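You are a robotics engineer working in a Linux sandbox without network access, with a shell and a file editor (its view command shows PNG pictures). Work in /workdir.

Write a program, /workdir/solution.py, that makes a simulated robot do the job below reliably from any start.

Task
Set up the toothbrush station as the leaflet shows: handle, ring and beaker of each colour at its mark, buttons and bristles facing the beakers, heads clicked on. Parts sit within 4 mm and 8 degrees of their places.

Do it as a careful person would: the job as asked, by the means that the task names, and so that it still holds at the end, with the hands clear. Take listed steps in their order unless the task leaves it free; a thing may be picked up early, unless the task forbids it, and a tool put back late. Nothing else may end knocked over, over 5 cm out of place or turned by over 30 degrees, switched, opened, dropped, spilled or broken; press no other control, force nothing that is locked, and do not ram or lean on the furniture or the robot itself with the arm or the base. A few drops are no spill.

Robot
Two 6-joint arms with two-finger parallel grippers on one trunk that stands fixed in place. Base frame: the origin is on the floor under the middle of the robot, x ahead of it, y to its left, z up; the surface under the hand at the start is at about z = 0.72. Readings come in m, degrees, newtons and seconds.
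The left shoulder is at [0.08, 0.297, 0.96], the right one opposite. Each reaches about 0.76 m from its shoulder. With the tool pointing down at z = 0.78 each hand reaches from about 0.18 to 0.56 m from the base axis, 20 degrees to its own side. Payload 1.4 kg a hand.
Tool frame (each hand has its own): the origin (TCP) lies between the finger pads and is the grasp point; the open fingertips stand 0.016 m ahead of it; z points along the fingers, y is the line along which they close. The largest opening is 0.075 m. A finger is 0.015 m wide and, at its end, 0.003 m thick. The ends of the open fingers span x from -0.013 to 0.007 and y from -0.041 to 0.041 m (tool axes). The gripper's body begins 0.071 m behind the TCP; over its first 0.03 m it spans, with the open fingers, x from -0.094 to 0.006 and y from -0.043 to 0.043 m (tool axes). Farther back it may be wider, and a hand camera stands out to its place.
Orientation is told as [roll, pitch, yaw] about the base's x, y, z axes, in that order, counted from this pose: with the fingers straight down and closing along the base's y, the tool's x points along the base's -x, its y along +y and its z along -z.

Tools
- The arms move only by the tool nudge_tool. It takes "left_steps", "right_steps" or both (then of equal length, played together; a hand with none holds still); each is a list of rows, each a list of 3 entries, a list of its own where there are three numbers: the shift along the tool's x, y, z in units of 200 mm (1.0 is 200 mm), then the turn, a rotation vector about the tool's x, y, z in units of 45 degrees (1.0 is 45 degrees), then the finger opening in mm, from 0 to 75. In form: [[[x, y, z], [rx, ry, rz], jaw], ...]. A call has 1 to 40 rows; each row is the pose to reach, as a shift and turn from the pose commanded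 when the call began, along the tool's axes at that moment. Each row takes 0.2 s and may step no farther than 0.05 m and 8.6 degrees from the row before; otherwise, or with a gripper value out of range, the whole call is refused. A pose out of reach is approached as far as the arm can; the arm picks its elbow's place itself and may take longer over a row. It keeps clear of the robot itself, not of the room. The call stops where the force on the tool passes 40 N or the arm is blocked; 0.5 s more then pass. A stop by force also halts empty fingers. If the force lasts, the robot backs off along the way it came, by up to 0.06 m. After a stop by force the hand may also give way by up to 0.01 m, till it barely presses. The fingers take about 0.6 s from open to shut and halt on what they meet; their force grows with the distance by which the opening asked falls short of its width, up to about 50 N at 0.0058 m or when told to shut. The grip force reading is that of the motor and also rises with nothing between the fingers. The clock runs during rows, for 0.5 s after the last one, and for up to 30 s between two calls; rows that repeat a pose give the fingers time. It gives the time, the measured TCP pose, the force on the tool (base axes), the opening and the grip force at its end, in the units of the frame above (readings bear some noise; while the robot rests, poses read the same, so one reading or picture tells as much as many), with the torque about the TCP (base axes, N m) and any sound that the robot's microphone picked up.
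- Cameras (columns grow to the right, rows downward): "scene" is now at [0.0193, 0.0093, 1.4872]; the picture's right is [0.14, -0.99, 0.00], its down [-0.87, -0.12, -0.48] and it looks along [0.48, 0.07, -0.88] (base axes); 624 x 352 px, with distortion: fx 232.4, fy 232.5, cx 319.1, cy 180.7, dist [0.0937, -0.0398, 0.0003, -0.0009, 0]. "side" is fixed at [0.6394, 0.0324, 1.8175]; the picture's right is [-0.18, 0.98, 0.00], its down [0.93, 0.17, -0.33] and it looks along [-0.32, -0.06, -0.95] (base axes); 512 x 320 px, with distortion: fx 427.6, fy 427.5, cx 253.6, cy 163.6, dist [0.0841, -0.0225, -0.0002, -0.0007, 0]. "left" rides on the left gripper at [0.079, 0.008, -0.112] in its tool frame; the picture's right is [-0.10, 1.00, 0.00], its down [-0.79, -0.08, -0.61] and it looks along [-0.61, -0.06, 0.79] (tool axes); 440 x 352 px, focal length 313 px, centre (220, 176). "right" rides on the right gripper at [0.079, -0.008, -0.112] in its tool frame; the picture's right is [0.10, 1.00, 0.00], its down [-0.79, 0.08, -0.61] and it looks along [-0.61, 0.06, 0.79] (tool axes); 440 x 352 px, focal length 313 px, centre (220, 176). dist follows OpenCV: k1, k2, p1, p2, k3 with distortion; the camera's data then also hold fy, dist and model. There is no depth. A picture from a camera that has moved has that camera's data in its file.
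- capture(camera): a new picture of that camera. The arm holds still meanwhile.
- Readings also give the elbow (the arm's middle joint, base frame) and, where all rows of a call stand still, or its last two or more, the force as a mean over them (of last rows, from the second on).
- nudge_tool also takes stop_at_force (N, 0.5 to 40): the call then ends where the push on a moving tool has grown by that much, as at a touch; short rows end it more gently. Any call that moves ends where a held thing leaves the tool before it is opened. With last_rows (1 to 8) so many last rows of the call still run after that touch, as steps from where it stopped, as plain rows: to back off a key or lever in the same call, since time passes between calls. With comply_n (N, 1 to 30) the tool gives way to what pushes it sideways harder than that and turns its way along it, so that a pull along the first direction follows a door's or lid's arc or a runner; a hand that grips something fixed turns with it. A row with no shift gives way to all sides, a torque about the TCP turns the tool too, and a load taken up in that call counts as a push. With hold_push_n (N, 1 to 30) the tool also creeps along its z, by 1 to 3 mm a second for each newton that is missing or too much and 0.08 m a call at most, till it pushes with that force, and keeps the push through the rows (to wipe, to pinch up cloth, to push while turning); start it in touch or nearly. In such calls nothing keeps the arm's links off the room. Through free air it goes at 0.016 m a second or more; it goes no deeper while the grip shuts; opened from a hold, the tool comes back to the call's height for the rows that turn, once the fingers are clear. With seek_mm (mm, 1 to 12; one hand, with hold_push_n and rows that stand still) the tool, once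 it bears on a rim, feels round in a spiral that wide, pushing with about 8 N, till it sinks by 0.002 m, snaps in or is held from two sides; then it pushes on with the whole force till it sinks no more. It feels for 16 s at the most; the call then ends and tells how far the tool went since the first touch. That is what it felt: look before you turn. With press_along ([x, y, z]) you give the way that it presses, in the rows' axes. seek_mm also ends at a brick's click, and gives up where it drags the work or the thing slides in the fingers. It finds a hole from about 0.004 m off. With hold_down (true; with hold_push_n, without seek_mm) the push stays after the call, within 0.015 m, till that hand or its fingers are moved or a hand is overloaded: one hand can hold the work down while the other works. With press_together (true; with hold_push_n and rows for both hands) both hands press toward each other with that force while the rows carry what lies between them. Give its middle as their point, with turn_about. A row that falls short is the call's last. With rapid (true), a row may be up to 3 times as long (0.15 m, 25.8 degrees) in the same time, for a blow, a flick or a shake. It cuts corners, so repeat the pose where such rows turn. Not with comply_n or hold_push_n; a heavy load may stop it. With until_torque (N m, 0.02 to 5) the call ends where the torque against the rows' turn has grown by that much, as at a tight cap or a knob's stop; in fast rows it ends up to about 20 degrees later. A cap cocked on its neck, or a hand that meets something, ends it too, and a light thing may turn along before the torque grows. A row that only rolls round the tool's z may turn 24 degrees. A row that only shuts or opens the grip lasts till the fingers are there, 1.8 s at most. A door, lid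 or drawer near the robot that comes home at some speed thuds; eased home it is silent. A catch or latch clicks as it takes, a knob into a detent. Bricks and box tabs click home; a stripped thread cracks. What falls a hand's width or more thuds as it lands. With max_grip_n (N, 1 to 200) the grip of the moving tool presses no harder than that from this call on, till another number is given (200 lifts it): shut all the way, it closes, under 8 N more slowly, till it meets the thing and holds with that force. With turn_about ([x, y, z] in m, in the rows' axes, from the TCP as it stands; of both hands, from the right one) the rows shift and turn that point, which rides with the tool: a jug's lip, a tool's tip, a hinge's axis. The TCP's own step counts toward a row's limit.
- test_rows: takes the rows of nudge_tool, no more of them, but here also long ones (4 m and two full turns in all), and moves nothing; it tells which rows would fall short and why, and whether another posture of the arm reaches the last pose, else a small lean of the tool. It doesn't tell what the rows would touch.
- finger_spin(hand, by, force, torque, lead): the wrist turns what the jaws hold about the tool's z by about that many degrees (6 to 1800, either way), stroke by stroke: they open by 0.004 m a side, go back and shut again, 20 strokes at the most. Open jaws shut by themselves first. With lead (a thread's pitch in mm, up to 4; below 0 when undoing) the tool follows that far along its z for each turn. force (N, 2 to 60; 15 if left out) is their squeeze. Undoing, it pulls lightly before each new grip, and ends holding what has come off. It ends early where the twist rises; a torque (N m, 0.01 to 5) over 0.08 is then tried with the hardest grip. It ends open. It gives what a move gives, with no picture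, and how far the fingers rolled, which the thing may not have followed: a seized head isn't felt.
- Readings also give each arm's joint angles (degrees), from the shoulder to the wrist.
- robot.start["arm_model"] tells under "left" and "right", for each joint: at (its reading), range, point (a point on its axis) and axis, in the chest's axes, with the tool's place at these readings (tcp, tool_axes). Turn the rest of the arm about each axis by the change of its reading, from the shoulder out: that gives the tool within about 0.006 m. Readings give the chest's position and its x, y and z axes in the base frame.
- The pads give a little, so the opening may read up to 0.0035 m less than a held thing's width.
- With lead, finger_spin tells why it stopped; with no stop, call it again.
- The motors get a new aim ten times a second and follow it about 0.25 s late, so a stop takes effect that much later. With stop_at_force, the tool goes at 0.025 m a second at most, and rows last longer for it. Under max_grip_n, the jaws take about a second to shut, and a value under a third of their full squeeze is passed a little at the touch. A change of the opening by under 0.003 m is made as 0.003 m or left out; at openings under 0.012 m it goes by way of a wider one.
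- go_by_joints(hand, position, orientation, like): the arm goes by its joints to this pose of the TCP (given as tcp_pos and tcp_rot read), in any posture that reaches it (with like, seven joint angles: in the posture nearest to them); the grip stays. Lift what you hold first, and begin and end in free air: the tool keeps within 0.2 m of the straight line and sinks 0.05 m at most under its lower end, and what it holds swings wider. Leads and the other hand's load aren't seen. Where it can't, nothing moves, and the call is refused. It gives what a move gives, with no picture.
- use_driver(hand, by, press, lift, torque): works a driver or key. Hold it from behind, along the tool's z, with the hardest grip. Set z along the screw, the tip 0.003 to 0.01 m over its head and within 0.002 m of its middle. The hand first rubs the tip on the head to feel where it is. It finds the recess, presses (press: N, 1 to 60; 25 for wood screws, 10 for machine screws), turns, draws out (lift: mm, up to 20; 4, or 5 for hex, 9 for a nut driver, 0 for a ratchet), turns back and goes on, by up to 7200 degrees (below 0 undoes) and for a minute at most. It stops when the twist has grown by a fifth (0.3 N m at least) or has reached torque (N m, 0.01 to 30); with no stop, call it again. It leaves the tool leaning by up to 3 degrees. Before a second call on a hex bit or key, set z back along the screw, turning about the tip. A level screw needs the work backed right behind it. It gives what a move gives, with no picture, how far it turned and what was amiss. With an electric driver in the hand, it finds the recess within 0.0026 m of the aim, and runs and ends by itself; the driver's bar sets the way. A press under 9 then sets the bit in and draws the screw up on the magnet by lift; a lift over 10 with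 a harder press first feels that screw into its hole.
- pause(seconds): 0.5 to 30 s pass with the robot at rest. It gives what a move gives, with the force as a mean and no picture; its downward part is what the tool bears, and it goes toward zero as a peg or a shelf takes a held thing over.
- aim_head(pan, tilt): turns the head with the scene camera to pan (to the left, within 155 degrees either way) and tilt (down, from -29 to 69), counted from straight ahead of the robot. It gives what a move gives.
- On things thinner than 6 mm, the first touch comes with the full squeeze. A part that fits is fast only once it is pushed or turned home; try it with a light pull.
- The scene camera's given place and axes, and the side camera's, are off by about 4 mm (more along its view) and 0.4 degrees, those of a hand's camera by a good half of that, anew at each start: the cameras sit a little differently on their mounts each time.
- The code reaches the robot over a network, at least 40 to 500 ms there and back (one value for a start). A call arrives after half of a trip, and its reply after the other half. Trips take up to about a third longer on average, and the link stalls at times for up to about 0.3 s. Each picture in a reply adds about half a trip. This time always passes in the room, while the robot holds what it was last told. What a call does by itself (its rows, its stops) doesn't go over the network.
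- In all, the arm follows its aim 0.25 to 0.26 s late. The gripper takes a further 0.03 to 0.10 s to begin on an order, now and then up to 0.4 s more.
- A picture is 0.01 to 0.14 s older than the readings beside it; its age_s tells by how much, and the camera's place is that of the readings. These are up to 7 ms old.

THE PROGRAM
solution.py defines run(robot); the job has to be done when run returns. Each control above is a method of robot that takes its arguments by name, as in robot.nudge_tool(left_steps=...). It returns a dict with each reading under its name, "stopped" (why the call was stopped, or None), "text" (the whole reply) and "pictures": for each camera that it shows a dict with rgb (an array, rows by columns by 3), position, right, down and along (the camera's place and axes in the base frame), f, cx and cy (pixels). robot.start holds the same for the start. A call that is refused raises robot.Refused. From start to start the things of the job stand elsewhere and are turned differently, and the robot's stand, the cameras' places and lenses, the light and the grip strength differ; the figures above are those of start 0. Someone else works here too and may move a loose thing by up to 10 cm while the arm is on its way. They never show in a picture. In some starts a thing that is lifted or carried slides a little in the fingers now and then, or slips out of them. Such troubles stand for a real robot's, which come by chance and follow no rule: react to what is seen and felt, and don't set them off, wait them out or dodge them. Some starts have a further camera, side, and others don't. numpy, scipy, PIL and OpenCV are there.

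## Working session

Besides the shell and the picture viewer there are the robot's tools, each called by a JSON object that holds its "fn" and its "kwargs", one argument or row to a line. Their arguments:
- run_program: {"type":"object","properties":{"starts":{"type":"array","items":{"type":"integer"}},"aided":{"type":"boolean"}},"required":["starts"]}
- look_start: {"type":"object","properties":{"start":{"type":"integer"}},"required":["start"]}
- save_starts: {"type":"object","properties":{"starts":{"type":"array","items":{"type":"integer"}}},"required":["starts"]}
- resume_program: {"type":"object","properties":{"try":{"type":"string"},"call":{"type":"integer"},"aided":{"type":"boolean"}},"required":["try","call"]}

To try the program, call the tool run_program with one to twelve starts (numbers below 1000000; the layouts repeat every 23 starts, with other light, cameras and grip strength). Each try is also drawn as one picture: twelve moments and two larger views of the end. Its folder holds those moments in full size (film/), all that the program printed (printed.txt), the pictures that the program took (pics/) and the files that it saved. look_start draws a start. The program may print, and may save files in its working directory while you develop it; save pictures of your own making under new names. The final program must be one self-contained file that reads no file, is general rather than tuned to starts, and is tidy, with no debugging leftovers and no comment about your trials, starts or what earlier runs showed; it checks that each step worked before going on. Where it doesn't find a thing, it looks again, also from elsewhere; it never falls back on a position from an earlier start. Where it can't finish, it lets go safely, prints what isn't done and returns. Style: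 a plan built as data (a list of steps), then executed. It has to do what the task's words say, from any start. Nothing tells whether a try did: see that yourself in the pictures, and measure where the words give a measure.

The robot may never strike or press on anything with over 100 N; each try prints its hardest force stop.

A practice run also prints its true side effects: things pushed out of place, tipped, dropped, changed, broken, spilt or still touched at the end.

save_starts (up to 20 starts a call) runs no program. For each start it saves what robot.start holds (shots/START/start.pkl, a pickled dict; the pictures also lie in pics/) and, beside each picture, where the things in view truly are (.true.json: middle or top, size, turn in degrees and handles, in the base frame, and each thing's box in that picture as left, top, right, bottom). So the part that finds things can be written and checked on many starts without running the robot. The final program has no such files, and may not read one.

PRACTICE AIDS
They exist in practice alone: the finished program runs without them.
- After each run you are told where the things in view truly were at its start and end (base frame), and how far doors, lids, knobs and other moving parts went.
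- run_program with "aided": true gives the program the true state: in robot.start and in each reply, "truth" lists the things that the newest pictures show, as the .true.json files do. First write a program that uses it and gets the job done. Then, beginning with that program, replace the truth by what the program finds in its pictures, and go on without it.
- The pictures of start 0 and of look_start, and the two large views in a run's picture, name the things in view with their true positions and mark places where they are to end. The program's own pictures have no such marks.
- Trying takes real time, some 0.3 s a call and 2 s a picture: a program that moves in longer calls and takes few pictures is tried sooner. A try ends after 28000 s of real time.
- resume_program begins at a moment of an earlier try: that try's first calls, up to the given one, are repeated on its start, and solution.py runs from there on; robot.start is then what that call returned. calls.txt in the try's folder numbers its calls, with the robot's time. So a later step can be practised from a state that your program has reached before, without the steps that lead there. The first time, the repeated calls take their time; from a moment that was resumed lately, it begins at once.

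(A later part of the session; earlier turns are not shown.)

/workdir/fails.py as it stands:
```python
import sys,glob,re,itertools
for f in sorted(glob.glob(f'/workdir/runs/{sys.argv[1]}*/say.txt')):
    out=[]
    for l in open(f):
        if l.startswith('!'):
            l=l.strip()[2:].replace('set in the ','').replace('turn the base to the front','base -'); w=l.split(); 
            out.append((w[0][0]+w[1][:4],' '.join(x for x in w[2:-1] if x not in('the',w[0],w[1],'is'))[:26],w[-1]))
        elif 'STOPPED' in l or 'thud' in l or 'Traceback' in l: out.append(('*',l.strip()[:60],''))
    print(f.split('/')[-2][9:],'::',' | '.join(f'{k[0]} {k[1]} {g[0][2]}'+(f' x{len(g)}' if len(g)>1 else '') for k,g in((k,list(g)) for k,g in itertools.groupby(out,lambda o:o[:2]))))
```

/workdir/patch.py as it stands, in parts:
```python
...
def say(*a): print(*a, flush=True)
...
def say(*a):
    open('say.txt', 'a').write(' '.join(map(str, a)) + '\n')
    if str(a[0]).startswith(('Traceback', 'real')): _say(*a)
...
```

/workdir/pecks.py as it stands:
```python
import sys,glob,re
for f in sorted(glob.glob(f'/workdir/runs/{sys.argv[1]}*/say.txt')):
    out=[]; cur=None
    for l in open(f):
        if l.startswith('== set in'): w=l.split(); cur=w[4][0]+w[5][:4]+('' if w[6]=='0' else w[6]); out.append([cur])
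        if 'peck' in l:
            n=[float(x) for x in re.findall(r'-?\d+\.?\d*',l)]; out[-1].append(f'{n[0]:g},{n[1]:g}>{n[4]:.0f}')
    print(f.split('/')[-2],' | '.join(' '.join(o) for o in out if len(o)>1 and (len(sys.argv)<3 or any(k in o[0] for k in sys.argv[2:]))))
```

{"fn": "run_program", "kwargs": {
  "starts": [0,4,5,8,9,11,13,16,18,20,21,30],
  "aided": true
}}

```text
start 0: the program ran to its end; ended at 2317 s after 1007 calls; force stops 0; side effects: none; picture: runs/027_start0/film.png
truly, at the start (base frame, m): toothbrush station base middle [0.414, 0.006, 0.737], turned -100.0 degrees; blue brush handle middle [0.47, 0.284, 0.796], turned -90.0 degrees; blue marker ring middle [0.336, 0.312, 0.729], turned 57.0 degrees; pink brush handle middle [0.47, 0.408, 0.796], turned -90.0 degrees; pink marker ring middle [0.29, 0.222, 0.729], turned -90.0 degrees; green brush handle middle [0.47, 0.222, 0.796], turned -90.0 degrees; green marker ring middle [0.309, 0.471, 0.724], turned -50.0 degrees; yellow brush handle middle [0.47, 0.346, 0.796], turned -90.0 degrees; yellow marker ring middle [0.325, 0.268, 0.729], turned 18.0 degrees; blue rinsing beaker middle [0.385, -0.37, 0.764], turned -90.0 degrees; pink rinsing beaker middle [0.29, -0.26, 0.764], turned -90.0 degrees; green rinsing beaker middle [0.385, -0.26, 0.764], turned -90.0 degrees; yellow rinsing beaker middle [0.29, -0.37, 0.764], turned -90.0 degrees; mint toothpaste dispenser middle [0.478, -0.39, 0.779], turned -90.0 degrees; sand timer middle [0.429, -0.201, 0.766], turned -154.0 degrees; orange toothpaste dispenser middle [0.478, -0.24, 0.779], turned -90.0 degrees
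truly, at the end (base frame, m): toothbrush station base middle [0.414, 0.006, 0.737], turned -100.0 degrees; blue brush handle middle [0.472, 0.109, 0.801], turned -100.0 degrees; blue marker ring middle [0.473, 0.109, 0.85], turned 13.0 degrees; pink brush handle middle [0.46, 0.036, 0.801], turned -100.0 degrees; pink marker ring middle [0.46, 0.035, 0.85], turned -148.0 degrees; green brush handle middle [0.447, -0.037, 0.801], turned -100.0 degrees; green marker ring middle [0.447, -0.037, 0.85], turned -132.0 degrees; yellow brush handle middle [0.435, -0.11, 0.801], turned -100.0 degrees; yellow marker ring middle [0.435, -0.111, 0.85], turned -32.0 degrees; blue rinsing beaker middle [0.406, 0.12, 0.769], turned -126.0 degrees; pink rinsing beaker middle [0.394, 0.048, 0.769], turned -22.0 degrees; green rinsing beaker middle [0.38, -0.025, 0.769], turned -151.0 degrees; yellow rinsing beaker middle [0.37, -0.098, 0.769], turned -1.0 degrees; mint toothpaste dispenser middle [0.466, 0.073, 0.784], turned -118.0 degrees; sand timer middle [0.454, 0.0, 0.771], turned -141.0 degrees; orange toothpaste dispenser middle [0.442, -0.074, 0.784], turned -81.0 degrees
Not done: set in the blue head (the blue head went past the shaft)
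real 2805s cpu 117s

start 4: the program ran to its end; ended at 3425 s after 1345 calls; force stops 0; side effects: none; picture: runs/027_start4/film.png
truly, at the start (base frame, m): toothbrush station base middle [0.41, -0.101, 0.737], turned -139.0 degrees; blue brush handle middle [0.52, 0.184, 0.796], turned -90.0 degrees; blue marker ring middle [0.312, 0.245, 0.729], turned -132.0 degrees; pink brush handle middle [0.52, 0.308, 0.796], turned -90.0 degrees; pink marker ring middle [0.32, 0.125, 0.729], turned -172.0 degrees; green brush handle middle [0.52, 0.122, 0.796], turned -90.0 degrees; green marker ring middle [0.316, 0.309, 0.729], turned -55.0 degrees; yellow brush handle middle [0.52, 0.246, 0.796], turned -90.0 degrees; yellow marker ring middle [0.358, 0.158, 0.729], turned -54.0 degrees; blue rinsing beaker middle [0.435, -0.47, 0.764], turned -90.0 degrees; pink rinsing beaker middle [0.34, -0.36, 0.764], turned -90.0 degrees; green rinsing beaker middle [0.435, -0.36, 0.764], turned -90.0 degrees; yellow rinsing beaker middle [0.34, -0.47, 0.764], turned -90.0 degrees; mint toothpaste dispenser middle [0.528, -0.49, 0.779], turned -90.0 degrees; sand timer middle [0.528, -0.415, 0.766], turned -90.0 degrees; orange toothpaste dispenser middle [0.528, -0.34, 0.779], turned -90.0 degrees
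truly, at the end (base frame, m): toothbrush station base middle [0.362, -0.071, 0.737], turned -90.0 degrees; blue brush handle middle [0.402, 0.04, 0.801], turned -90.0 degrees; blue marker ring middle [0.402, 0.04, 0.85], turned -152.0 degrees; pink brush handle middle [0.402, -0.034, 0.801], turned -90.0 degrees; pink marker ring middle [0.402, -0.034, 0.85], turned -168.0 degrees; green brush handle middle [0.402, -0.108, 0.801], turned -90.0 degrees; green marker ring middle [0.402, -0.108, 0.85], turned -16.0 degrees; yellow brush handle middle [0.403, -0.182, 0.801], turned -90.0 degrees; yellow marker ring middle [0.403, -0.182, 0.85], turned -95.0 degrees; blue rinsing beaker middle [0.335, 0.041, 0.769], turned -50.0 degrees; pink rinsing beaker middle [0.335, -0.034, 0.769], turned -96.0 degrees; green rinsing beaker middle [0.333, -0.109, 0.769], turned -46.0 degrees; yellow rinsing beaker middle [0.335, -0.182, 0.769], turned -43.0 degrees; mint toothpaste dispenser middle [0.402, 0.003, 0.784], turned -107.0 degrees; sand timer middle [0.403, -0.071, 0.771], turned -39.0 degrees; orange toothpaste dispenser middle [0.403, -0.145, 0.784], turned -63.0 degrees
Not done: set in the yellow head (the yellow head does not go in)
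real 4698s cpu 135s

start 5: the program ran to its end; ended at 1630 s after 678 calls; force stops 0; side effects: none; picture: runs/027_start5/film.png
truly, at the start (base frame, m): toothbrush station base middle [0.541, 0.042, 0.737], turned -87.0 degrees; blue brush handle middle [0.57, 0.334, 0.796], turned -90.0 degrees; blue marker ring middle [0.438, 0.372, 0.729], turned 5.0 degrees; pink brush handle middle [0.57, 0.458, 0.796], turned -90.0 degrees; pink marker ring middle [0.416, 0.263, 0.729], turned -54.0 degrees; green brush handle middle [0.57, 0.272, 0.796], turned -90.0 degrees; green marker ring middle [0.367, 0.466, 0.729], turned 47.0 degrees; yellow brush handle middle [0.57, 0.396, 0.796], turned -90.0 degrees; yellow marker ring middle [0.364, 0.315, 0.729], turned 95.0 degrees; blue rinsing beaker middle [0.483, -0.319, 0.764], turned -88.0 degrees; pink rinsing beaker middle [0.384, -0.213, 0.764], turned -88.0 degrees; green rinsing beaker middle [0.479, -0.209, 0.764], turned -88.0 degrees; yellow rinsing beaker middle [0.388, -0.323, 0.764], turned -88.0 degrees; mint toothpaste dispenser middle [0.577, -0.336, 0.779], turned -88.0 degrees; sand timer middle [0.574, -0.261, 0.766], turned -88.0 degrees; orange toothpaste dispenser middle [0.571, -0.186, 0.779], turned -88.0 degrees
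truly, at the end (base frame, m): toothbrush station base middle [0.464, 0.053, 0.737], turned -90.0 degrees; blue brush handle middle [0.505, 0.164, 0.801], turned -90.0 degrees; pink brush handle middle [0.505, 0.09, 0.801], turned -90.0 degrees; pink marker ring middle [0.504, 0.09, 0.85], turned 25.0 degrees; green brush handle middle [0.504, 0.015, 0.801], turned -90.0 degrees; green marker ring middle [0.504, 0.015, 0.85], turned 46.0 degrees; yellow brush handle middle [0.503, -0.058, 0.801], turned -90.0 degrees; yellow marker ring middle [0.503, -0.058, 0.85], turned 56.0 degrees; blue rinsing beaker middle [0.437, 0.164, 0.769], turned -75.0 degrees; pink rinsing beaker middle [0.438, 0.089, 0.769], turned -126.0 degrees; green rinsing beaker middle [0.437, 0.016, 0.769], turned -52.0 degrees; yellow rinsing beaker middle [0.436, -0.058, 0.769], turned -11.0 degrees; mint toothpaste dispenser middle [0.505, 0.127, 0.784], turned -104.0 degrees; sand timer middle [0.505, 0.053, 0.771], turned -132.0 degrees; orange toothpaste dispenser middle [0.505, -0.021, 0.784], turned -68.0 degrees; brush head middle [0.501, -0.058, 0.889], turned -88.0 degrees
Not done: set in the mint dispenser (there is no clear grasp of the mint dispenser)
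real 1769s cpu 91s

start 8: the program ran to its end; ended at 1876 s after 750 calls; force stops 0; side effects: none; picture: runs/027_start8/film.png
truly, at the start (base frame, m): toothbrush station base middle [0.514, 0.111, 0.737], turned -91.0 degrees; blue brush handle middle [0.62, 0.384, 0.796], turned -90.0 degrees; blue marker ring middle [0.486, 0.467, 0.729], turned 70.0 degrees; pink brush handle middle [0.62, 0.508, 0.796], turned -90.0 degrees; pink marker ring middle [0.44, 0.322, 0.729], turned -90.0 degrees; green brush handle middle [0.62, 0.322, 0.796], turned -90.0 degrees; green marker ring middle [0.484, 0.503, 0.729], turned -11.0 degrees; yellow brush handle middle [0.62, 0.446, 0.796], turned -90.0 degrees; yellow marker ring middle [0.424, 0.362, 0.729], turned 102.0 degrees; blue rinsing beaker middle [0.533, -0.27, 0.764], turned -87.0 degrees; pink rinsing beaker middle [0.433, -0.164, 0.764], turned -87.0 degrees; green rinsing beaker middle [0.528, -0.16, 0.764], turned -87.0 degrees; yellow rinsing beaker middle [0.438, -0.274, 0.764], turned -87.0 degrees; mint toothpaste dispenser middle [0.627, -0.286, 0.779], turned -87.0 degrees; sand timer middle [0.623, -0.211, 0.766], turned -87.0 degrees; orange toothpaste dispenser middle [0.62, -0.136, 0.779], turned -87.0 degrees
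truly, at the end (base frame, m): toothbrush station base middle [0.462, 0.11, 0.737], turned -89.0 degrees; blue brush handle middle [0.5, 0.221, 0.801], turned -89.0 degrees; blue marker ring middle [0.5, 0.221, 0.85], turned 109.0 degrees; pink brush handle middle [0.501, 0.147, 0.801], turned -89.0 degrees; pink marker ring middle [0.501, 0.147, 0.85], turned -26.0 degrees; green brush handle middle [0.502, 0.074, 0.801], turned -89.0 degrees; green marker ring middle [0.502, 0.073, 0.85], turned -19.0 degrees; yellow brush handle middle [0.503, 0.0, 0.801], turned -89.0 degrees; yellow marker ring middle [0.504, -0.001, 0.85], turned 109.0 degrees; blue rinsing beaker middle [0.433, 0.221, 0.769], turned -51.0 degrees; pink rinsing beaker middle [0.434, 0.146, 0.769], turned -68.0 degrees; green rinsing beaker middle [0.433, 0.071, 0.769], turned -66.0 degrees; yellow rinsing beaker middle [0.436, -0.001, 0.769], turned -48.0 degrees; mint toothpaste dispenser middle [0.501, 0.185, 0.784], turned -104.0 degrees; sand timer middle [0.502, 0.111, 0.771], turned -130.0 degrees; orange toothpaste dispenser middle [0.503, 0.037, 0.784], turned -73.0 degrees
Not done: set in the mint dispenser (there is no clear grasp of the mint dispenser)
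real 2083s cpu 106s

start 9: the program ran to its end; ended at 1864 s after 749 calls; force stops 0; side effects: none; picture: runs/027_start9/film.png
truly, at the start (base frame, m): toothbrush station base middle [0.505, 0.104, 0.737], turned -100.0 degrees; blue brush handle middle [0.62, 0.384, 0.796], turned -90.0 degrees; blue marker ring middle [0.44, 0.446, 0.729], turned -90.0 degrees; pink brush handle middle [0.62, 0.508, 0.796], turned -90.0 degrees; pink marker ring middle [0.402, 0.349, 0.729], turned -89.0 degrees; green brush handle middle [0.62, 0.322, 0.796], turned -90.0 degrees; green marker ring middle [0.483, 0.485, 0.729], turned 25.0 degrees; yellow brush handle middle [0.62, 0.446, 0.796], turned -90.0 degrees; yellow marker ring middle [0.468, 0.401, 0.729], turned -70.0 degrees; blue rinsing beaker middle [0.535, -0.27, 0.764], turned -90.0 degrees; pink rinsing beaker middle [0.44, -0.16, 0.764], turned -90.0 degrees; green rinsing beaker middle [0.535, -0.16, 0.764], turned -90.0 degrees; yellow rinsing beaker middle [0.44, -0.27, 0.764], turned -90.0 degrees; mint toothpaste dispenser middle [0.628, -0.29, 0.779], turned -90.0 degrees; sand timer middle [0.628, -0.215, 0.766], turned -90.0 degrees; orange toothpaste dispenser middle [0.628, -0.14, 0.779], turned -90.0 degrees
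truly, at the end (base frame, m): toothbrush station base middle [0.453, 0.107, 0.737], turned -90.0 degrees; blue brush handle middle [0.493, 0.218, 0.801], turned -90.0 degrees; blue marker ring middle [0.493, 0.218, 0.85], turned -86.0 degrees; pink brush handle middle [0.493, 0.144, 0.801], turned -90.0 degrees; pink marker ring middle [0.493, 0.143, 0.85], turned -93.0 degrees; green brush handle middle [0.493, 0.07, 0.801], turned -90.0 degrees; green marker ring middle [0.493, 0.069, 0.85], turned -9.0 degrees; yellow brush handle middle [0.493, -0.004, 0.801], turned -90.0 degrees; yellow marker ring middle [0.493, -0.004, 0.85], turned -66.0 degrees; blue rinsing beaker middle [0.425, 0.217, 0.769], turned -67.0 degrees; pink rinsing beaker middle [0.426, 0.145, 0.769], turned -67.0 degrees; green rinsing beaker middle [0.426, 0.07, 0.769], turned -57.0 degrees; yellow rinsing beaker middle [0.425, -0.004, 0.769], turned -76.0 degrees; mint toothpaste dispenser middle [0.494, 0.181, 0.784], turned -106.0 degrees; sand timer middle [0.494, 0.107, 0.771], turned -142.0 degrees; orange toothpaste dispenser middle [0.493, 0.033, 0.784], turned -66.0 degrees
real 2130s cpu 101s

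start 11: the program ran to its end; ended at 1655 s after 676 calls; force stops 0; side effects: none; picture: runs/027_start11/film.png
truly, at the start (base frame, m): toothbrush station base middle [0.379, 0.076, 0.737], turned -173.0 degrees; blue brush handle middle [0.469, 0.374, 0.796], turned -90.0 degrees; blue marker ring middle [0.255, 0.443, 0.729], turned 149.0 degrees; pink brush handle middle [0.47, 0.498, 0.796], turned -90.0 degrees; pink marker ring middle [0.284, 0.348, 0.729], turned -81.0 degrees; green brush handle middle [0.469, 0.312, 0.796], turned -90.0 degrees; green marker ring middle [0.248, 0.512, 0.729], turned -145.0 degrees; yellow brush handle middle [0.47, 0.436, 0.796], turned -90.0 degrees; yellow marker ring middle [0.331, 0.396, 0.729], turned 49.0 degrees; blue rinsing beaker middle [0.378, -0.267, 0.764], turned -90.0 degrees; pink rinsing beaker middle [0.284, -0.157, 0.764], turned -90.0 degrees; green rinsing beaker middle [0.379, -0.157, 0.764], turned -90.0 degrees; yellow rinsing beaker middle [0.283, -0.267, 0.764], turned -90.0 degrees; mint toothpaste dispenser middle [0.471, -0.288, 0.779], turned -90.0 degrees; sand timer middle [0.471, -0.213, 0.766], turned -90.0 degrees; orange toothpaste dispenser middle [0.472, -0.138, 0.779], turned -90.0 degrees
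truly, at the end (base frame, m): toothbrush station base middle [0.475, 0.086, 0.737], turned -87.0 degrees; blue brush handle middle [0.508, 0.199, 0.801], turned -86.0 degrees; pink brush handle middle [0.513, 0.125, 0.801], turned -87.0 degrees; pink marker ring middle [0.513, 0.124, 0.85], turned -166.0 degrees; green brush handle middle [0.517, 0.051, 0.801], turned -87.0 degrees; yellow brush handle middle [0.522, -0.023, 0.801], turned -87.0 degrees; yellow marker ring middle [0.522, -0.023, 0.85], turned 100.0 degrees; blue rinsing beaker middle [0.441, 0.195, 0.769], turned -147.0 degrees; pink rinsing beaker middle [0.445, 0.122, 0.769], turned -167.0 degrees; green rinsing beaker middle [0.45, 0.046, 0.769], turned -70.0 degrees; yellow rinsing beaker middle [0.454, -0.027, 0.769], turned -142.0 degrees; mint toothpaste dispenser middle [0.511, 0.162, 0.784], turned -122.0 degrees; sand timer middle [0.515, 0.089, 0.771], turned -135.0 degrees; orange toothpaste dispenser middle [0.52, 0.014, 0.784], turned -75.0 degrees; brush head middle [0.52, -0.023, 0.889], turned -86.0 degrees; brush head middle [0.515, 0.051, 0.889], turned -82.0 degrees
real 1777s cpu 98s

start 13: the program ran to its end; ended at 1924 s after 763 calls; force stops 0; side effects: none; picture: runs/027_start13/film.png
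truly, at the start (base frame, m): toothbrush station base middle [0.549, -0.004, 0.737], turned -91.0 degrees; blue brush handle middle [0.57, 0.284, 0.796], turned -90.0 degrees; blue marker ring middle [0.431, 0.372, 0.729], turned -99.0 degrees; pink brush handle middle [0.57, 0.408, 0.796], turned -90.0 degrees; pink marker ring middle [0.39, 0.222, 0.729], turned -90.0 degrees; green brush handle middle [0.57, 0.222, 0.796], turned -90.0 degrees; green marker ring middle [0.428, 0.421, 0.729], turned 66.0 degrees; yellow brush handle middle [0.57, 0.346, 0.796], turned -90.0 degrees; yellow marker ring middle [0.437, 0.241, 0.729], turned -43.0 degrees; blue rinsing beaker middle [0.485, -0.37, 0.764], turned -90.0 degrees; pink rinsing beaker middle [0.39, -0.26, 0.764], turned -90.0 degrees; green rinsing beaker middle [0.485, -0.26, 0.764], turned -90.0 degrees; yellow rinsing beaker middle [0.39, -0.37, 0.764], turned -90.0 degrees; mint toothpaste dispenser middle [0.578, -0.39, 0.779], turned -90.0 degrees; sand timer middle [0.578, -0.315, 0.766], turned -90.0 degrees; orange toothpaste dispenser middle [0.578, -0.24, 0.779], turned -90.0 degrees
truly, at the end (base frame, m): toothbrush station base middle [0.454, 0.001, 0.737], turned -95.0 degrees; blue brush handle middle [0.503, 0.108, 0.801], turned -96.0 degrees; blue marker ring middle [0.503, 0.108, 0.85], turned -70.0 degrees; pink brush handle middle [0.497, 0.035, 0.801], turned -95.0 degrees; pink marker ring middle [0.497, 0.035, 0.85], turned -96.0 degrees; green brush handle middle [0.49, -0.039, 0.801], turned -95.0 degrees; green marker ring middle [0.49, -0.038, 0.85], turned 92.0 degrees; yellow brush handle middle [0.484, -0.112, 0.801], turned -95.0 degrees; yellow marker ring middle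 [0.484, -0.113, 0.85], turned -89.0 degrees; blue rinsing beaker middle [0.437, 0.115, 0.769], turned -98.0 degrees; pink rinsing beaker middle [0.43, 0.041, 0.769], turned -138.0 degrees; green rinsing beaker middle [0.424, -0.034, 0.769], turned -78.0 degrees; yellow rinsing beaker middle [0.417, -0.107, 0.769], turned -69.0 degrees; mint toothpaste dispenser middle [0.501, 0.072, 0.784], turned -122.0 degrees; sand timer middle [0.494, -0.001, 0.771], turned -43.0 degrees; orange toothpaste dispenser middle [0.488, -0.075, 0.784], turned -78.0 degrees
real 2203s cpu 104s

start 16: the program ran to its end; ended at 1772 s after 721 calls; force stops 0; side effects: none; picture: runs/027_start16/film.png
truly, at the start (base frame, m): toothbrush station base middle [0.484, -0.004, 0.737], turned -86.0 degrees; blue brush handle middle [0.52, 0.284, 0.796], turned -90.0 degrees; blue marker ring middle [0.298, 0.354, 0.729], turned -180.0 degrees; pink brush handle middle [0.52, 0.408, 0.796], turned -90.0 degrees; pink marker ring middle [0.318, 0.244, 0.729], turned 145.0 degrees; green brush handle middle [0.52, 0.222, 0.796], turned -90.0 degrees; green marker ring middle [0.34, 0.408, 0.729], turned -90.0 degrees; yellow brush handle middle [0.52, 0.346, 0.796], turned -90.0 degrees; yellow marker ring middle [0.366, 0.261, 0.729], turned 65.0 degrees; blue rinsing beaker middle [0.435, -0.37, 0.764], turned -90.0 degrees; pink rinsing beaker middle [0.34, -0.26, 0.764], turned -90.0 degrees; green rinsing beaker middle [0.435, -0.26, 0.764], turned -90.0 degrees; yellow rinsing beaker middle [0.34, -0.37, 0.764], turned -90.0 degrees; mint toothpaste dispenser middle [0.528, -0.39, 0.779], turned -90.0 degrees; sand timer middle [0.528, -0.315, 0.766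], turned -90.0 degrees; orange toothpaste dispenser middle [0.528, -0.24, 0.779], turned -90.0 degrees
truly, at the end (base frame, m): toothbrush station base middle [0.449, 0.003, 0.737], turned -89.0 degrees; blue brush handle middle [0.487, 0.114, 0.801], turned -89.0 degrees; blue marker ring middle [0.486, 0.114, 0.85], turned 170.0 degrees; pink brush handle middle [0.488, 0.041, 0.801], turned -89.0 degrees; green brush handle middle [0.49, -0.034, 0.801], turned -89.0 degrees; green marker ring middle [0.489, -0.034, 0.85], turned -63.0 degrees; yellow brush handle middle [0.491, -0.108, 0.801], turned -89.0 degrees; yellow marker ring middle [0.491, -0.108, 0.85], turned 16.0 degrees; blue rinsing beaker middle [0.42, 0.114, 0.769], turned -88.0 degrees; pink rinsing beaker middle [0.42, 0.039, 0.769], turned -128.0 degrees; green rinsing beaker middle [0.423, -0.034, 0.769], turned -50.0 degrees; yellow rinsing beaker middle [0.424, -0.108, 0.769], turned -107.0 degrees; mint toothpaste dispenser middle [0.488, 0.078, 0.784], turned -106.0 degrees; sand timer middle [0.49, 0.004, 0.771], turned -134.0 degrees; orange toothpaste dispenser middle [0.491, -0.07, 0.784], turned -66.0 degrees; brush head middle [0.489, -0.108, 0.889], turned -89.0 degrees
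Not done: set in the mint dispenser (there is no clear grasp of the mint dispenser)
real 2040s cpu 98s

start 18: the program ran to its end; ended at 1709 s after 774 calls; force stops 0; side effects: none; picture: runs/027_start18/film.png
truly, at the start (base frame, m): toothbrush station base middle [0.438, -0.055, 0.737], turned -90.0 degrees; blue brush handle middle [0.47, 0.234, 0.796], turned -90.0 degrees; blue marker ring middle [0.225, 0.268, 0.724], turned -156.0 degrees; pink brush handle middle [0.47, 0.358, 0.796], turned -90.0 degrees; pink marker ring middle [0.335, 0.19, 0.729], turned 117.0 degrees; green brush handle middle [0.47, 0.172, 0.796], turned -90.0 degrees; green marker ring middle [0.25, 0.322, 0.729], turned -126.0 degrees; yellow brush handle middle [0.47, 0.296, 0.796], turned -90.0 degrees; yellow marker ring middle [0.262, 0.231, 0.729], turned 93.0 degrees; blue rinsing beaker middle [0.385, -0.42, 0.764], turned -90.0 degrees; pink rinsing beaker middle [0.29, -0.31, 0.764], turned -90.0 degrees; green rinsing beaker middle [0.385, -0.31, 0.764], turned -90.0 degrees; yellow rinsing beaker middle [0.29, -0.42, 0.764], turned -90.0 degrees; mint toothpaste dispenser middle [0.478, -0.44, 0.779], turned -90.0 degrees; sand timer middle [0.478, -0.365, 0.766], turned -90.0 degrees; orange toothpaste dispenser middle [0.478, -0.29, 0.779], turned -90.0 degrees
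truly, at the end (base frame, m): toothbrush station base middle [0.4, -0.038, 0.737], turned -90.0 degrees; blue brush handle middle [0.439, 0.073, 0.801], turned -90.0 degrees; blue marker ring middle [0.44, 0.072, 0.85], turned -76.0 degrees; pink brush handle middle [0.439, -0.001, 0.801], turned -90.0 degrees; pink marker ring middle [0.439, -0.001, 0.85], turned 155.0 degrees; green brush handle middle [0.44, -0.075, 0.801], turned -90.0 degrees; green marker ring middle [0.26, 0.328, 0.729], turned -119.0 degrees; yellow brush handle middle [0.44, -0.149, 0.801], turned -90.0 degrees; yellow marker ring middle [0.44, -0.149, 0.85], turned 101.0 degrees; blue rinsing beaker middle [0.372, 0.072, 0.769], turned -89.0 degrees; pink rinsing beaker middle [0.372, 0.0, 0.769], turned -112.0 degrees; green rinsing beaker middle [0.373, -0.075, 0.769], turned -129.0 degrees; yellow rinsing beaker middle [0.373, -0.148, 0.769], turned -102.0 degrees; mint toothpaste dispenser middle [0.44, 0.036, 0.784], turned -96.0 degrees; sand timer middle [0.441, -0.037, 0.771], turned -47.0 degrees; orange toothpaste dispenser middle [0.441, -0.112, 0.784], turned -59.0 degrees
Not done: set in the green ring (the fingers missed the green ring)
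Not done: set in the green head (its ring is not in place)
real 1799s cpu 106s

start 20: the program ran to its end; ended at 3267 s after 1150 calls; force stops 0; side effects: none; picture: runs/027_start20/film.png
truly, at the start (base frame, m): toothbrush station base middle [0.466, 0.01, 0.737], turned -97.0 degrees; blue brush handle middle [0.57, 0.284, 0.796], turned -90.0 degrees; blue marker ring middle [0.355, 0.36, 0.729], turned -81.0 degrees; pink brush handle middle [0.57, 0.408, 0.796], turned -90.0 degrees; pink marker ring middle [0.389, 0.239, 0.729], turned -111.0 degrees; green brush handle middle [0.57, 0.222, 0.796], turned -90.0 degrees; green marker ring middle [0.41, 0.375, 0.729], turned -76.0 degrees; yellow brush handle middle [0.57, 0.346, 0.796], turned -90.0 degrees; yellow marker ring middle [0.423, 0.3, 0.729], turned 156.0 degrees; blue rinsing beaker middle [0.485, -0.37, 0.764], turned -90.0 degrees; pink rinsing beaker middle [0.39, -0.26, 0.764], turned -90.0 degrees; green rinsing beaker middle [0.485, -0.26, 0.764], turned -90.0 degrees; yellow rinsing beaker middle [0.39, -0.37, 0.764], turned -90.0 degrees; mint toothpaste dispenser middle [0.578, -0.39, 0.779], turned -90.0 degrees; sand timer middle [0.578, -0.315, 0.766], turned -90.0 degrees; orange toothpaste dispenser middle [0.578, -0.24, 0.779], turned -90.0 degrees
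truly, at the end (base frame, m): toothbrush station base middle [0.466, 0.01, 0.737], turned -97.0 degrees; blue brush handle middle [0.52, 0.114, 0.801], turned -97.0 degrees; blue marker ring middle [0.52, 0.114, 0.85], turned -81.0 degrees; pink brush handle middle [0.51, 0.041, 0.801], turned -97.0 degrees; pink marker ring middle [0.51, 0.041, 0.85], turned -8.0 degrees; green brush handle middle [0.501, -0.032, 0.801], turned -97.0 degrees; green marker ring middle [0.501, -0.032, 0.85], turned -73.0 degrees; yellow brush handle middle [0.491, -0.106, 0.801], turned -97.0 degrees; yellow marker ring middle [0.491, -0.106, 0.85], turned 133.0 degrees; blue rinsing beaker middle [0.452, 0.124, 0.769], turned -91.0 degrees; pink rinsing beaker middle [0.443, 0.051, 0.769], turned -104.0 degrees; green rinsing beaker middle [0.433, -0.023, 0.769], turned -83.0 degrees; yellow rinsing beaker middle [0.425, -0.097, 0.769], turned -71.0 degrees; mint toothpaste dispenser middle [0.516, 0.077, 0.784], turned -113.0 degrees; sand timer middle [0.506, 0.005, 0.771], turned -96.0 degrees; orange toothpaste dispenser middle [0.497, -0.068, 0.784], turned -74.0 degrees
real 3751s cpu 119s

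start 21: the program ran to its end; ended at 2407 s after 880 calls; force stops 0; side effects: none; picture: runs/027_start21/film.png
truly, at the start (base frame, m): toothbrush station base middle [0.465, -0.001, 0.737], turned -109.0 degrees; blue brush handle middle [0.57, 0.284, 0.796], turned -90.0 degrees; blue marker ring middle [0.353, 0.325, 0.729], turned -169.0 degrees; pink brush handle middle [0.57, 0.408, 0.796], turned -90.0 degrees; pink marker ring middle [0.39, 0.222, 0.729], turned -90.0 degrees; green brush handle middle [0.57, 0.222, 0.796], turned -90.0 degrees; green marker ring middle [0.441, 0.418, 0.729], turned -175.0 degrees; yellow brush handle middle [0.57, 0.346, 0.796], turned -90.0 degrees; yellow marker ring middle [0.428, 0.285, 0.729], turned -20.0 degrees; blue rinsing beaker middle [0.485, -0.37, 0.764], turned -90.0 degrees; pink rinsing beaker middle [0.39, -0.26, 0.764], turned -90.0 degrees; green rinsing beaker middle [0.485, -0.26, 0.764], turned -90.0 degrees; yellow rinsing beaker middle [0.39, -0.37, 0.764], turned -90.0 degrees; mint toothpaste dispenser middle [0.578, -0.39, 0.779], turned -90.0 degrees; sand timer middle [0.578, -0.315, 0.766], turned -90.0 degrees; orange toothpaste dispenser middle [0.578, -0.24, 0.779], turned -90.0 degrees
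truly, at the end (base frame, m): toothbrush station base middle [0.462, 0.005, 0.737], turned -90.0 degrees; blue brush handle middle [0.501, 0.116, 0.801], turned -90.0 degrees; pink brush handle middle [0.501, 0.042, 0.801], turned -90.0 degrees; pink marker ring middle [0.501, 0.042, 0.85], turned -86.0 degrees; green brush handle middle [0.502, -0.032, 0.801], turned -90.0 degrees; green marker ring middle [0.502, -0.031, 0.85], turned -123.0 degrees; yellow brush handle middle [0.503, -0.106, 0.801], turned -90.0 degrees; yellow marker ring middle [0.503, -0.107, 0.85], turned -64.0 degrees; blue rinsing beaker middle [0.433, 0.116, 0.769], turned -93.0 degrees; pink rinsing beaker middle [0.435, 0.041, 0.769], turned -116.0 degrees; green rinsing beaker middle [0.434, -0.033, 0.769], turned -72.0 degrees; yellow rinsing beaker middle [0.435, -0.107, 0.769], turned -65.0 degrees; mint toothpaste dispenser middle [0.502, 0.08, 0.784], turned -102.0 degrees; sand timer middle [0.578, -0.315, 0.766], turned -90.0 degrees; orange toothpaste dispenser middle [0.503, -0.069, 0.784], turned -65.0 degrees; brush head middle [0.501, -0.106, 0.889], turned -86.0 degrees
Not done: set in the mint dispenser (there is no clear grasp of the mint dispenser)
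Not done: set in the sand timer (the sand timer is no longer where it was)
real 2839s cpu 114s

start 30: the program ran to its end; ended at 2559 s after 958 calls; force stops 0; side effects: none; picture: runs/027_start30/film.png
truly, at the start (base frame, m): toothbrush station base middle [0.522, 0.01, 0.737], turned 94.0 degrees; blue brush handle middle [0.57, 0.284, 0.796], turned -90.0 degrees; blue marker ring middle [0.435, 0.332, 0.729], turned 178.0 degrees; pink brush handle middle [0.57, 0.408, 0.796], turned -90.0 degrees; pink marker ring middle [0.36, 0.242, 0.729], turned 95.0 degrees; green brush handle middle [0.57, 0.222, 0.796], turned -90.0 degrees; green marker ring middle [0.355, 0.396, 0.729], turned 22.0 degrees; yellow brush handle middle [0.57, 0.346, 0.796], turned -90.0 degrees; yellow marker ring middle [0.347, 0.305, 0.729], turned 166.0 degrees; blue rinsing beaker middle [0.475, -0.368, 0.764], turned -90.0 degrees; pink rinsing beaker middle [0.379, -0.259, 0.764], turned -90.0 degrees; green rinsing beaker middle [0.474, -0.258, 0.764], turned -90.0 degrees; yellow rinsing beaker middle [0.38, -0.369, 0.764], turned -90.0 degrees; mint toothpaste dispenser middle [0.568, -0.388, 0.779], turned -90.0 degrees; sand timer middle [0.568, -0.313, 0.766], turned -90.0 degrees; orange toothpaste dispenser middle [0.567, -0.238, 0.779], turned -90.0 degrees
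truly, at the end (base frame, m): toothbrush station base middle [0.426, -0.009, 0.737], turned -89.0 degrees; blue brush handle middle [0.464, 0.103, 0.801], turned -89.0 degrees; blue marker ring middle [0.464, 0.102, 0.85], turned 173.0 degrees; pink brush handle middle [0.465, 0.029, 0.801], turned -89.0 degrees; pink marker ring middle [0.465, 0.028, 0.85], turned 96.0 degrees; green brush handle middle [0.466, -0.045, 0.801], turned -89.0 degrees; green marker ring middle [0.466, -0.045, 0.85], turned 22.0 degrees; yellow brush handle middle [0.468, -0.119, 0.801], turned -89.0 degrees; yellow marker ring middle [0.468, -0.12, 0.85], turned 142.0 degrees; blue rinsing beaker middle [0.397, 0.103, 0.769], turned -85.0 degrees; pink rinsing beaker middle [0.399, 0.027, 0.769], turned -117.0 degrees; green rinsing beaker middle [0.4, -0.045, 0.769], turned -60.0 degrees; yellow rinsing beaker middle [0.4, -0.12, 0.769], turned -106.0 degrees; mint toothpaste dispenser middle [0.466, 0.066, 0.784], turned -103.0 degrees; sand timer middle [0.467, -0.008, 0.771], turned -124.0 degrees; orange toothpaste dispenser middle [0.467, -0.082, 0.784], turned -72.0 degrees
Not done: set in the mint dispenser (there is no clear grasp of the mint dispenser)
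real 3063s cpu 115s
```

```bash
cd /workdir; python3 fails.py 027; python3 pecks.py 027 | awk '{n=split($0,a," \\| "); s=""; for(i=1;i<=n;i++){m=split(a[i],b," "); if(i==1){s=b[1]; k=b[2]; c=m-2; l=b[m]} else {k=b[1]; c=m-1; l=b[m]}; if(c>1) s=s" "k":"c"("l")"}; print s}'
```

```text
0 :: bring fingers missed #162 | bhead went past shaft #395 x6
11 :: bhand base no longer where it wa #57
13 :: gring fingers missed #280 | stime no longer where it was #613 x3
16 :: pring no longer where it was #212 | mdisp does not sit in its place #547 | mdisp there no clear grasp of #548 x5
18 :: * #211 STOPPED stopped in row 4 (left hand): the arm was block  | gring there no clear grasp of #307 x3 | gring fingers missed #365 x3 | yring no longer where it was #399 | ghead its ring not in place #539 x6
20 :: stime no longer where it was #623 x3 | ybeak does not go in #881 x3 | ybeak base no longer where it wa #1116
21 :: ghead does not go in #573 | mdisp does not sit in its place #710 | mdisp there no clear grasp of #711 x5 | stime no longer where it was #745 x6
30 :: b- no longer where it was #47 | phead went past shaft #517 | mdisp does not sit in its place #779 | mdisp there no clear grasp of #780 x5
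4 :: bring does not go home #195 | yhead does not go in #717 | yhead left hand fell short of it #721 | yhead does not go in #848 x2 | yhead left hand fell short of it #984 | yhead does not go in #1109 | mdisp no longer where it was #1117 x3
5 :: mdisp does not sit in its place #491 | mdisp there no clear grasp of #492 x5 | ybeak no longer where it was #641
8 :: bring fingers missed #183 | pring fingers missed #266 | mdisp does not sit in its place #564 | mdisp there no clear grasp of #565 x5
9 :: 
027_start0 bring1:2(0,0>1) pring:2(0,0>1) gring:2(0,0>3) yring:2(0,0>5) bhead:11(-1.3,2.3>12) bhead1:3(-0.7,1.1>10) bhead2:10(1.3,2.3>14) bhead3:8(0,2.3>12) bhead4:8(0,2.3>13) bhead5:11(-1.3,2.3>14) phead:9(0,-2.3>14) ghead:4(0.7,-1.1>13) yhead:4(0.7,-1.1>13)
027_start11 bring:2(0,0>2) pring:5(0.7,-1.1>3) gring:2(0,0>3) yring:2(0,0>2) ghead:5(-0.7,-1.1>14)
027_start13 bring:5(0.7,-1.1>3) pring:4(-0.7,1.1>-0) gring1:2(0,0>1) yring:2(0,0>1) bhead:4(0.7,-1.1>14) phead:4(0.7,-1.1>14) ghead:9(0,-2.3>13)
027_start16 bring:2(0,0>4) pring1:2(0,0>4) gring:2(0,0>3) yring:3(0.7,1.1>3) bhead:9(0,-2.3>13) mdisp:6(1.3,0>13)
027_start18 bring:2(0,0>3) pring:2(0,0>1) yring1:2(0,0>1) phead:9(0,-2.3>13)
027_start20 bring:2(0,0>2) pring:4(-0.7,1.1>4) gring:5(0.7,-1.1>-0) yring:2(0,0>3) bhead:5(-0.7,-1.1>13) phead:4(0.7,-1.1>14) ghead:4(0.7,-1.1>13) yhead:5(-0.7,-1.1>15) ybeak:21(-0.7,-3.4>6) ybeak1:21(-0.7,-3.4>6) ybeak2:21(-0.7,-3.4>5)
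027_start21 phand:2(0.7,1.1>18) bring:2(0,0>2) pring:2(0,0>2) gring:2(0,0>1) yring:2(0,0>2) bhead:9(0,-2.3>13) phead:3(-0.7,1.1>13) ghead:21(-0.7,-3.4>17) yhead:9(0,-2.3>13)
027_start30 bring:2(0,0>3) pring:2(0,0>1) gring:6(-0.7,-1.1>1) yring:2(0,0>4) bhead:4(0.7,-1.1>14) phead:18(0.7,3.4>11) phead1:14(-1.3,-2.3>14) ghead:5(-0.7,-1.1>13) yhead:14(-1.3,-2.3>13)
027_start4 bring:2(0,0>5) bring1:4(-0.7,1.1>3) pring:2(0,0>0) gring:2(0,0>-1) yring:2(0,0>2) bhead:9(0,-2.3>13) phead:14(-1.3,-2.3>13) ghead:14(-1.3,-2.3>13) yhead:21(-0.7,-3.4>20) yhead2:21(-0.7,-3.4>21) yhead3:21(-0.7,-3.4>21) yhead5:21(-0.7,-3.4>20)
027_start5 bring:2(0,0>4) pring:5(0.7,-1.1>3) gring:2(0,0>3) yring:6(-0.7,-1.1>1) phead:4(0.7,-1.1>13)
027_start8 bring1:6(-0.7,-1.1>3) pring1:2(0,0>-0) gring:5(0.7,-1.1>1) yring:2(0,0>2)
027_start9 bring:2(0,0>1) pring:2(0,0>1) gring:2(0,0>2) yring:2(0,0>3) bhead:9(0,-2.3>13) phead:9(0,-2.3>13) bbeak:8(0,2.3>3)
```

```bash
cd /workdir; cat > sec.sh <<'EOF'
# sec.sh RUN "title regex" [width] : sections of say.txt
awk -v p="$2" '/^==/{on=($0~p)} on' /workdir/runs/$1/say.txt | sed 's/  */ /g' | cut -c1-${3:-170}
EOF
for s in 5 8 21; do sh sec.sh 027_start$s "mint dispenser 0" 150| grep -v vantage; done
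```

```text
== set in the mint dispenser 0 1094s
 grasp 97 68 111.16487774168822 -20.0
 #458 v130 R: mint dispenser n129 0.79 x3 d1.8
 #461 v131 R: mint dispenser n150 0.63 x1/n151 0.62 x1 d1.6
 miss [ 0.1 0.4 -0.3] width 22.8 21.7
 lifted lag 8.8
 #465 v132 R: mint dispenser n156 0.76 x4 d1.9
 #467 v133 L: base n375 0.69 x1/n322 0.38 x12 d23.8; blue handle n93 0.85 x1 d0.2; pink handle n62 0.95 x0 d0.2; green handle n52 0.69 x1/n55 0.67 x1 
 #470 v134 R: blue handle n81 0.80 x5 d2.4; pink handle n107 0.95 x1 d0.6; green handle n61 0.74 x1 d0.3; mint dispenser n155 0.93 x0 d0.2
 #471 v135 L: base n361 0.70 x0/n309 0.37 x12 d25.6; blue handle n93 0.85 x1 d0.4; pink handle n62 0.97 x0 d0.1; green handle n24 0.67 x2/n24 0.75 x0 
 #473 v136 L: base n338 0.82 x0 d0.6; blue handle n43 0.98 x1 d0.4; pink handle n14 1.00 x0 d0.2; mint dispenser n70 0.79 x1 d0.3
 #475 v137 R: blue handle n122 0.89 x0 d0.2; pink handle n106 0.95 x0 d0.1; green handle n61 0.79 x0 d0.1; mint dispenser n153 0.91 x0 d0.2
 #476 v138 L: base n340 0.82 x0 d0.2; blue handle n43 0.98 x0 d0.3; pink handle n14 1.00 x0 d0.2; mint dispenser n69 0.82 x1 d0.2
 #479 v139 R: blue handle n154 0.67 x1/n155 0.52 x4 d0.9; pink handle n136 0.96 x1 d0.4; mint dispenser n155 0.91 x0 d0.2
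 #481 v140 L: base n337 0.84 x0 d0.2; blue handle n43 0.98 x0 d0.3; mint dispenser n22 0.68 x0/n19 0.84 x2 d4.4
 above [-0.3 3.1 27.8] rot [ 5. 0.9 -16.4]
 peck [0. 0.] -> [ 2.4 -8.9 12.1] [-0.4 -0.1 0.4]
 push 2 [ 0.5 -1.5 0.1] [ -0.1 -0.3 -16.2] [0.2 0.1 1.7]
 #491 v141 L: base n308 0.81 x0 d0.3; blue handle n43 0.98 x0 d0.2; mint dispenser n16 0.88 x0 d0.6
 left [-3.1 1.8 3.5] rot [ 0.2 0.5 -16.3]
! set in the mint dispenser the mint dispenser does not sit in its place #491
== set in the mint dispenser 0 1323s
 grasp 97 68 84.60480961959068 10.0
 #534 v145 R: mint dispenser n131 0.79 x2 d1.8
 #537 v146 R: mint dispenser MISS n176 0.48 x5/n170 0.40 x3 d3.5
 miss [-0.1 -0.1 0.2] width 22.6 21.7
 lifted lag 8.5
 #540 v147 R: mint dispenser n164 0.95 x13 d3.8
 #542 v148 L: base n374 0.71 x1 d1.0; blue handle n81 0.93 x2 d0.6; pink handle n61 0.95 x0 d0.2; green handle MISS n56 0.52 x0/n56 0.54 x0 d0.1; yell
 #545 v149 R: blue handle n123 0.88 x22/n122 0.88 x5 d2.0; pink handle n100 0.91 x1 d0.4; green handle n70 0.91 x1 d0.5; mint dispenser n161 0.94 x0 d
 #546 v150 L: base n351 0.69 x0/n304 0.41 x12 d26.3; blue handle n83 0.92 x1 d0.2; pink handle n61 0.92 x0 d0.1; green handle MISS n27 0.41 x0/n27 0.4
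 #548 v151 L: base n325 0.81 x0 d0.6; blue handle n52 0.98 x2 d0.7; pink handle n47 0.96 x0 d0.2; green handle n21 0.81 x0 d0.2; mint dispenser n67 0.
 #550 v152 R: blue handle n116 0.96 x0 d0.2; pink handle n103 0.97 x0 d0.3; green handle n65 0.91 x0 d0.2; mint dispenser n164 0.78 x1 d0.4
 #551 v153 L: base n319 0.80 x0 d0.3; blue handle n52 0.98 x1 d0.3; pink handle n47 0.94 x0 d0.1; green handle n21 0.81 x0 d0.1; mint dispenser n69 0.
 #554 v154 R: blue handle n148 0.66 x1/n150 0.67 x1 d0.6; pink handle n143 0.97 x1 d0.3; mint dispenser n167 0.82 x1 d0.3
 #556 v155 L: base n297 0.79 x0 d0.3; blue handle n53 1.00 x1 d0.3; pink handle n16 0.88 x0 d0.1; mint dispenser n41 0.66 x1/n41 0.73 x1 d2.4
 above [-0.3 1.8 28.6] rot [ 5.2 -0.1 7.2]
 peck [0. 0.] -> [ 0.8 -6.8 12.7] [1.7 1.1 0.1]
 push 2 [ 0.1 -0.7 1.1] [-0. -0.2 7.4] [1.1 1.9 1.5]
 #564 v156 L: base n292 0.81 x1 d0.3; blue handle n53 0.96 x0 d0.3; pink handle n29 0.90 x0 d0.1; green handle n18 0.78 x0 d0.1; mint dispenser n33 0.
 left [-3.3 1.5 1.8] rot [ 0.9 -0.1 7.2]
! set in the mint dispenser the mint dispenser does not sit in its place #564
== set in the mint dispenser 0 1835s
 grasp 97 68 91.93717929685741 0.0
 #676 v142 R: mint dispenser n133 0.92 x3 d1.3
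 #679 v143 R: mint dispenser n177 0.74 x8 d2.1
 miss [ 0.5 -0.8 -0.8] width 22.7 21.7
 lifted lag 8.3
 #685 v144 R: mint dispenser n167 0.95 x11 d4.7
 #687 v145 L: base n404 0.77 x4 d2.1; blue handle n79 0.89 x2 d0.6; pink handle n63 0.86 x1 d0.3; green handle n52 0.71 x0 d0.2; yellow handle n23 0.7
 #690 v146 R: blue handle n108 0.42 x1/n68 0.94 x6 d3.0; pink handle n105 0.96 x1 d0.2; green handle n83 0.87 x1 d0.5; mint dispenser n160 0.95 x3 d0.
 #691 v147 L: base n382 0.74 x0 d0.1; blue handle n80 0.88 x0 d0.2; pink handle n63 0.87 x0 d0.2; mint dispenser n102 0.33 x0/n102 0.82 x6 d7.1
 #693 v148 L: base n280 0.83 x2 d1.7; blue handle n47 0.96 x0 d0.3; pink handle n42 0.88 x0 d0.3; green handle n28 0.89 x0 d0.3; yellow handle n23 0.8
 #695 v149 R: blue handle n64 1.00 x0 d0.2; pink handle n104 0.90 x0 d0.3; green handle n55 0.75 x1 d0.3; mint dispenser n175 0.79 x1 d0.6
 #696 v150 L: base n285 0.83 x0 d0.2; blue handle n46 0.98 x0 d0.1; pink handle n42 0.83 x0 d0.2; green handle n19 0.89 x0 d0.1; yellow handle n19 0.7
 #699 v151 R: blue handle n139 0.91 x0 d0.4; pink handle n140 0.96 x1 d0.3; green handle n28 0.96 x1 d0.3; mint dispenser n175 0.79 x0 d0.3
 #701 v152 L: base n288 0.84 x0 d0.1; blue handle n47 0.98 x0 d0.2; mint dispenser n38 0.89 x1 d0.4
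 above [ 0.2 2.4 28.4] rot [ 4.9 -0.4 5.6]
 peck [0. 0.] -> [ 3. -8.1 11. ] [ 0.6 -0.1 -0.1]
 push 2 [-0.1 -0.6 0.6] [ 0.2 -0.1 6.1] [-0.5 -0.7 1.4]
 #710 v153 L: base n281 0.83 x1 d0.4; blue handle n46 0.98 x0 d0.1; pink handle n27 0.89 x0 d0.1; green handle n18 0.94 x0 d0.1; mint dispenser n30 0.
 left [-2.7 2.7 2.7] rot [ 1.7 -0.5 5.6]
! set in the mint dispenser the mint dispenser does not sit in its place #710
```

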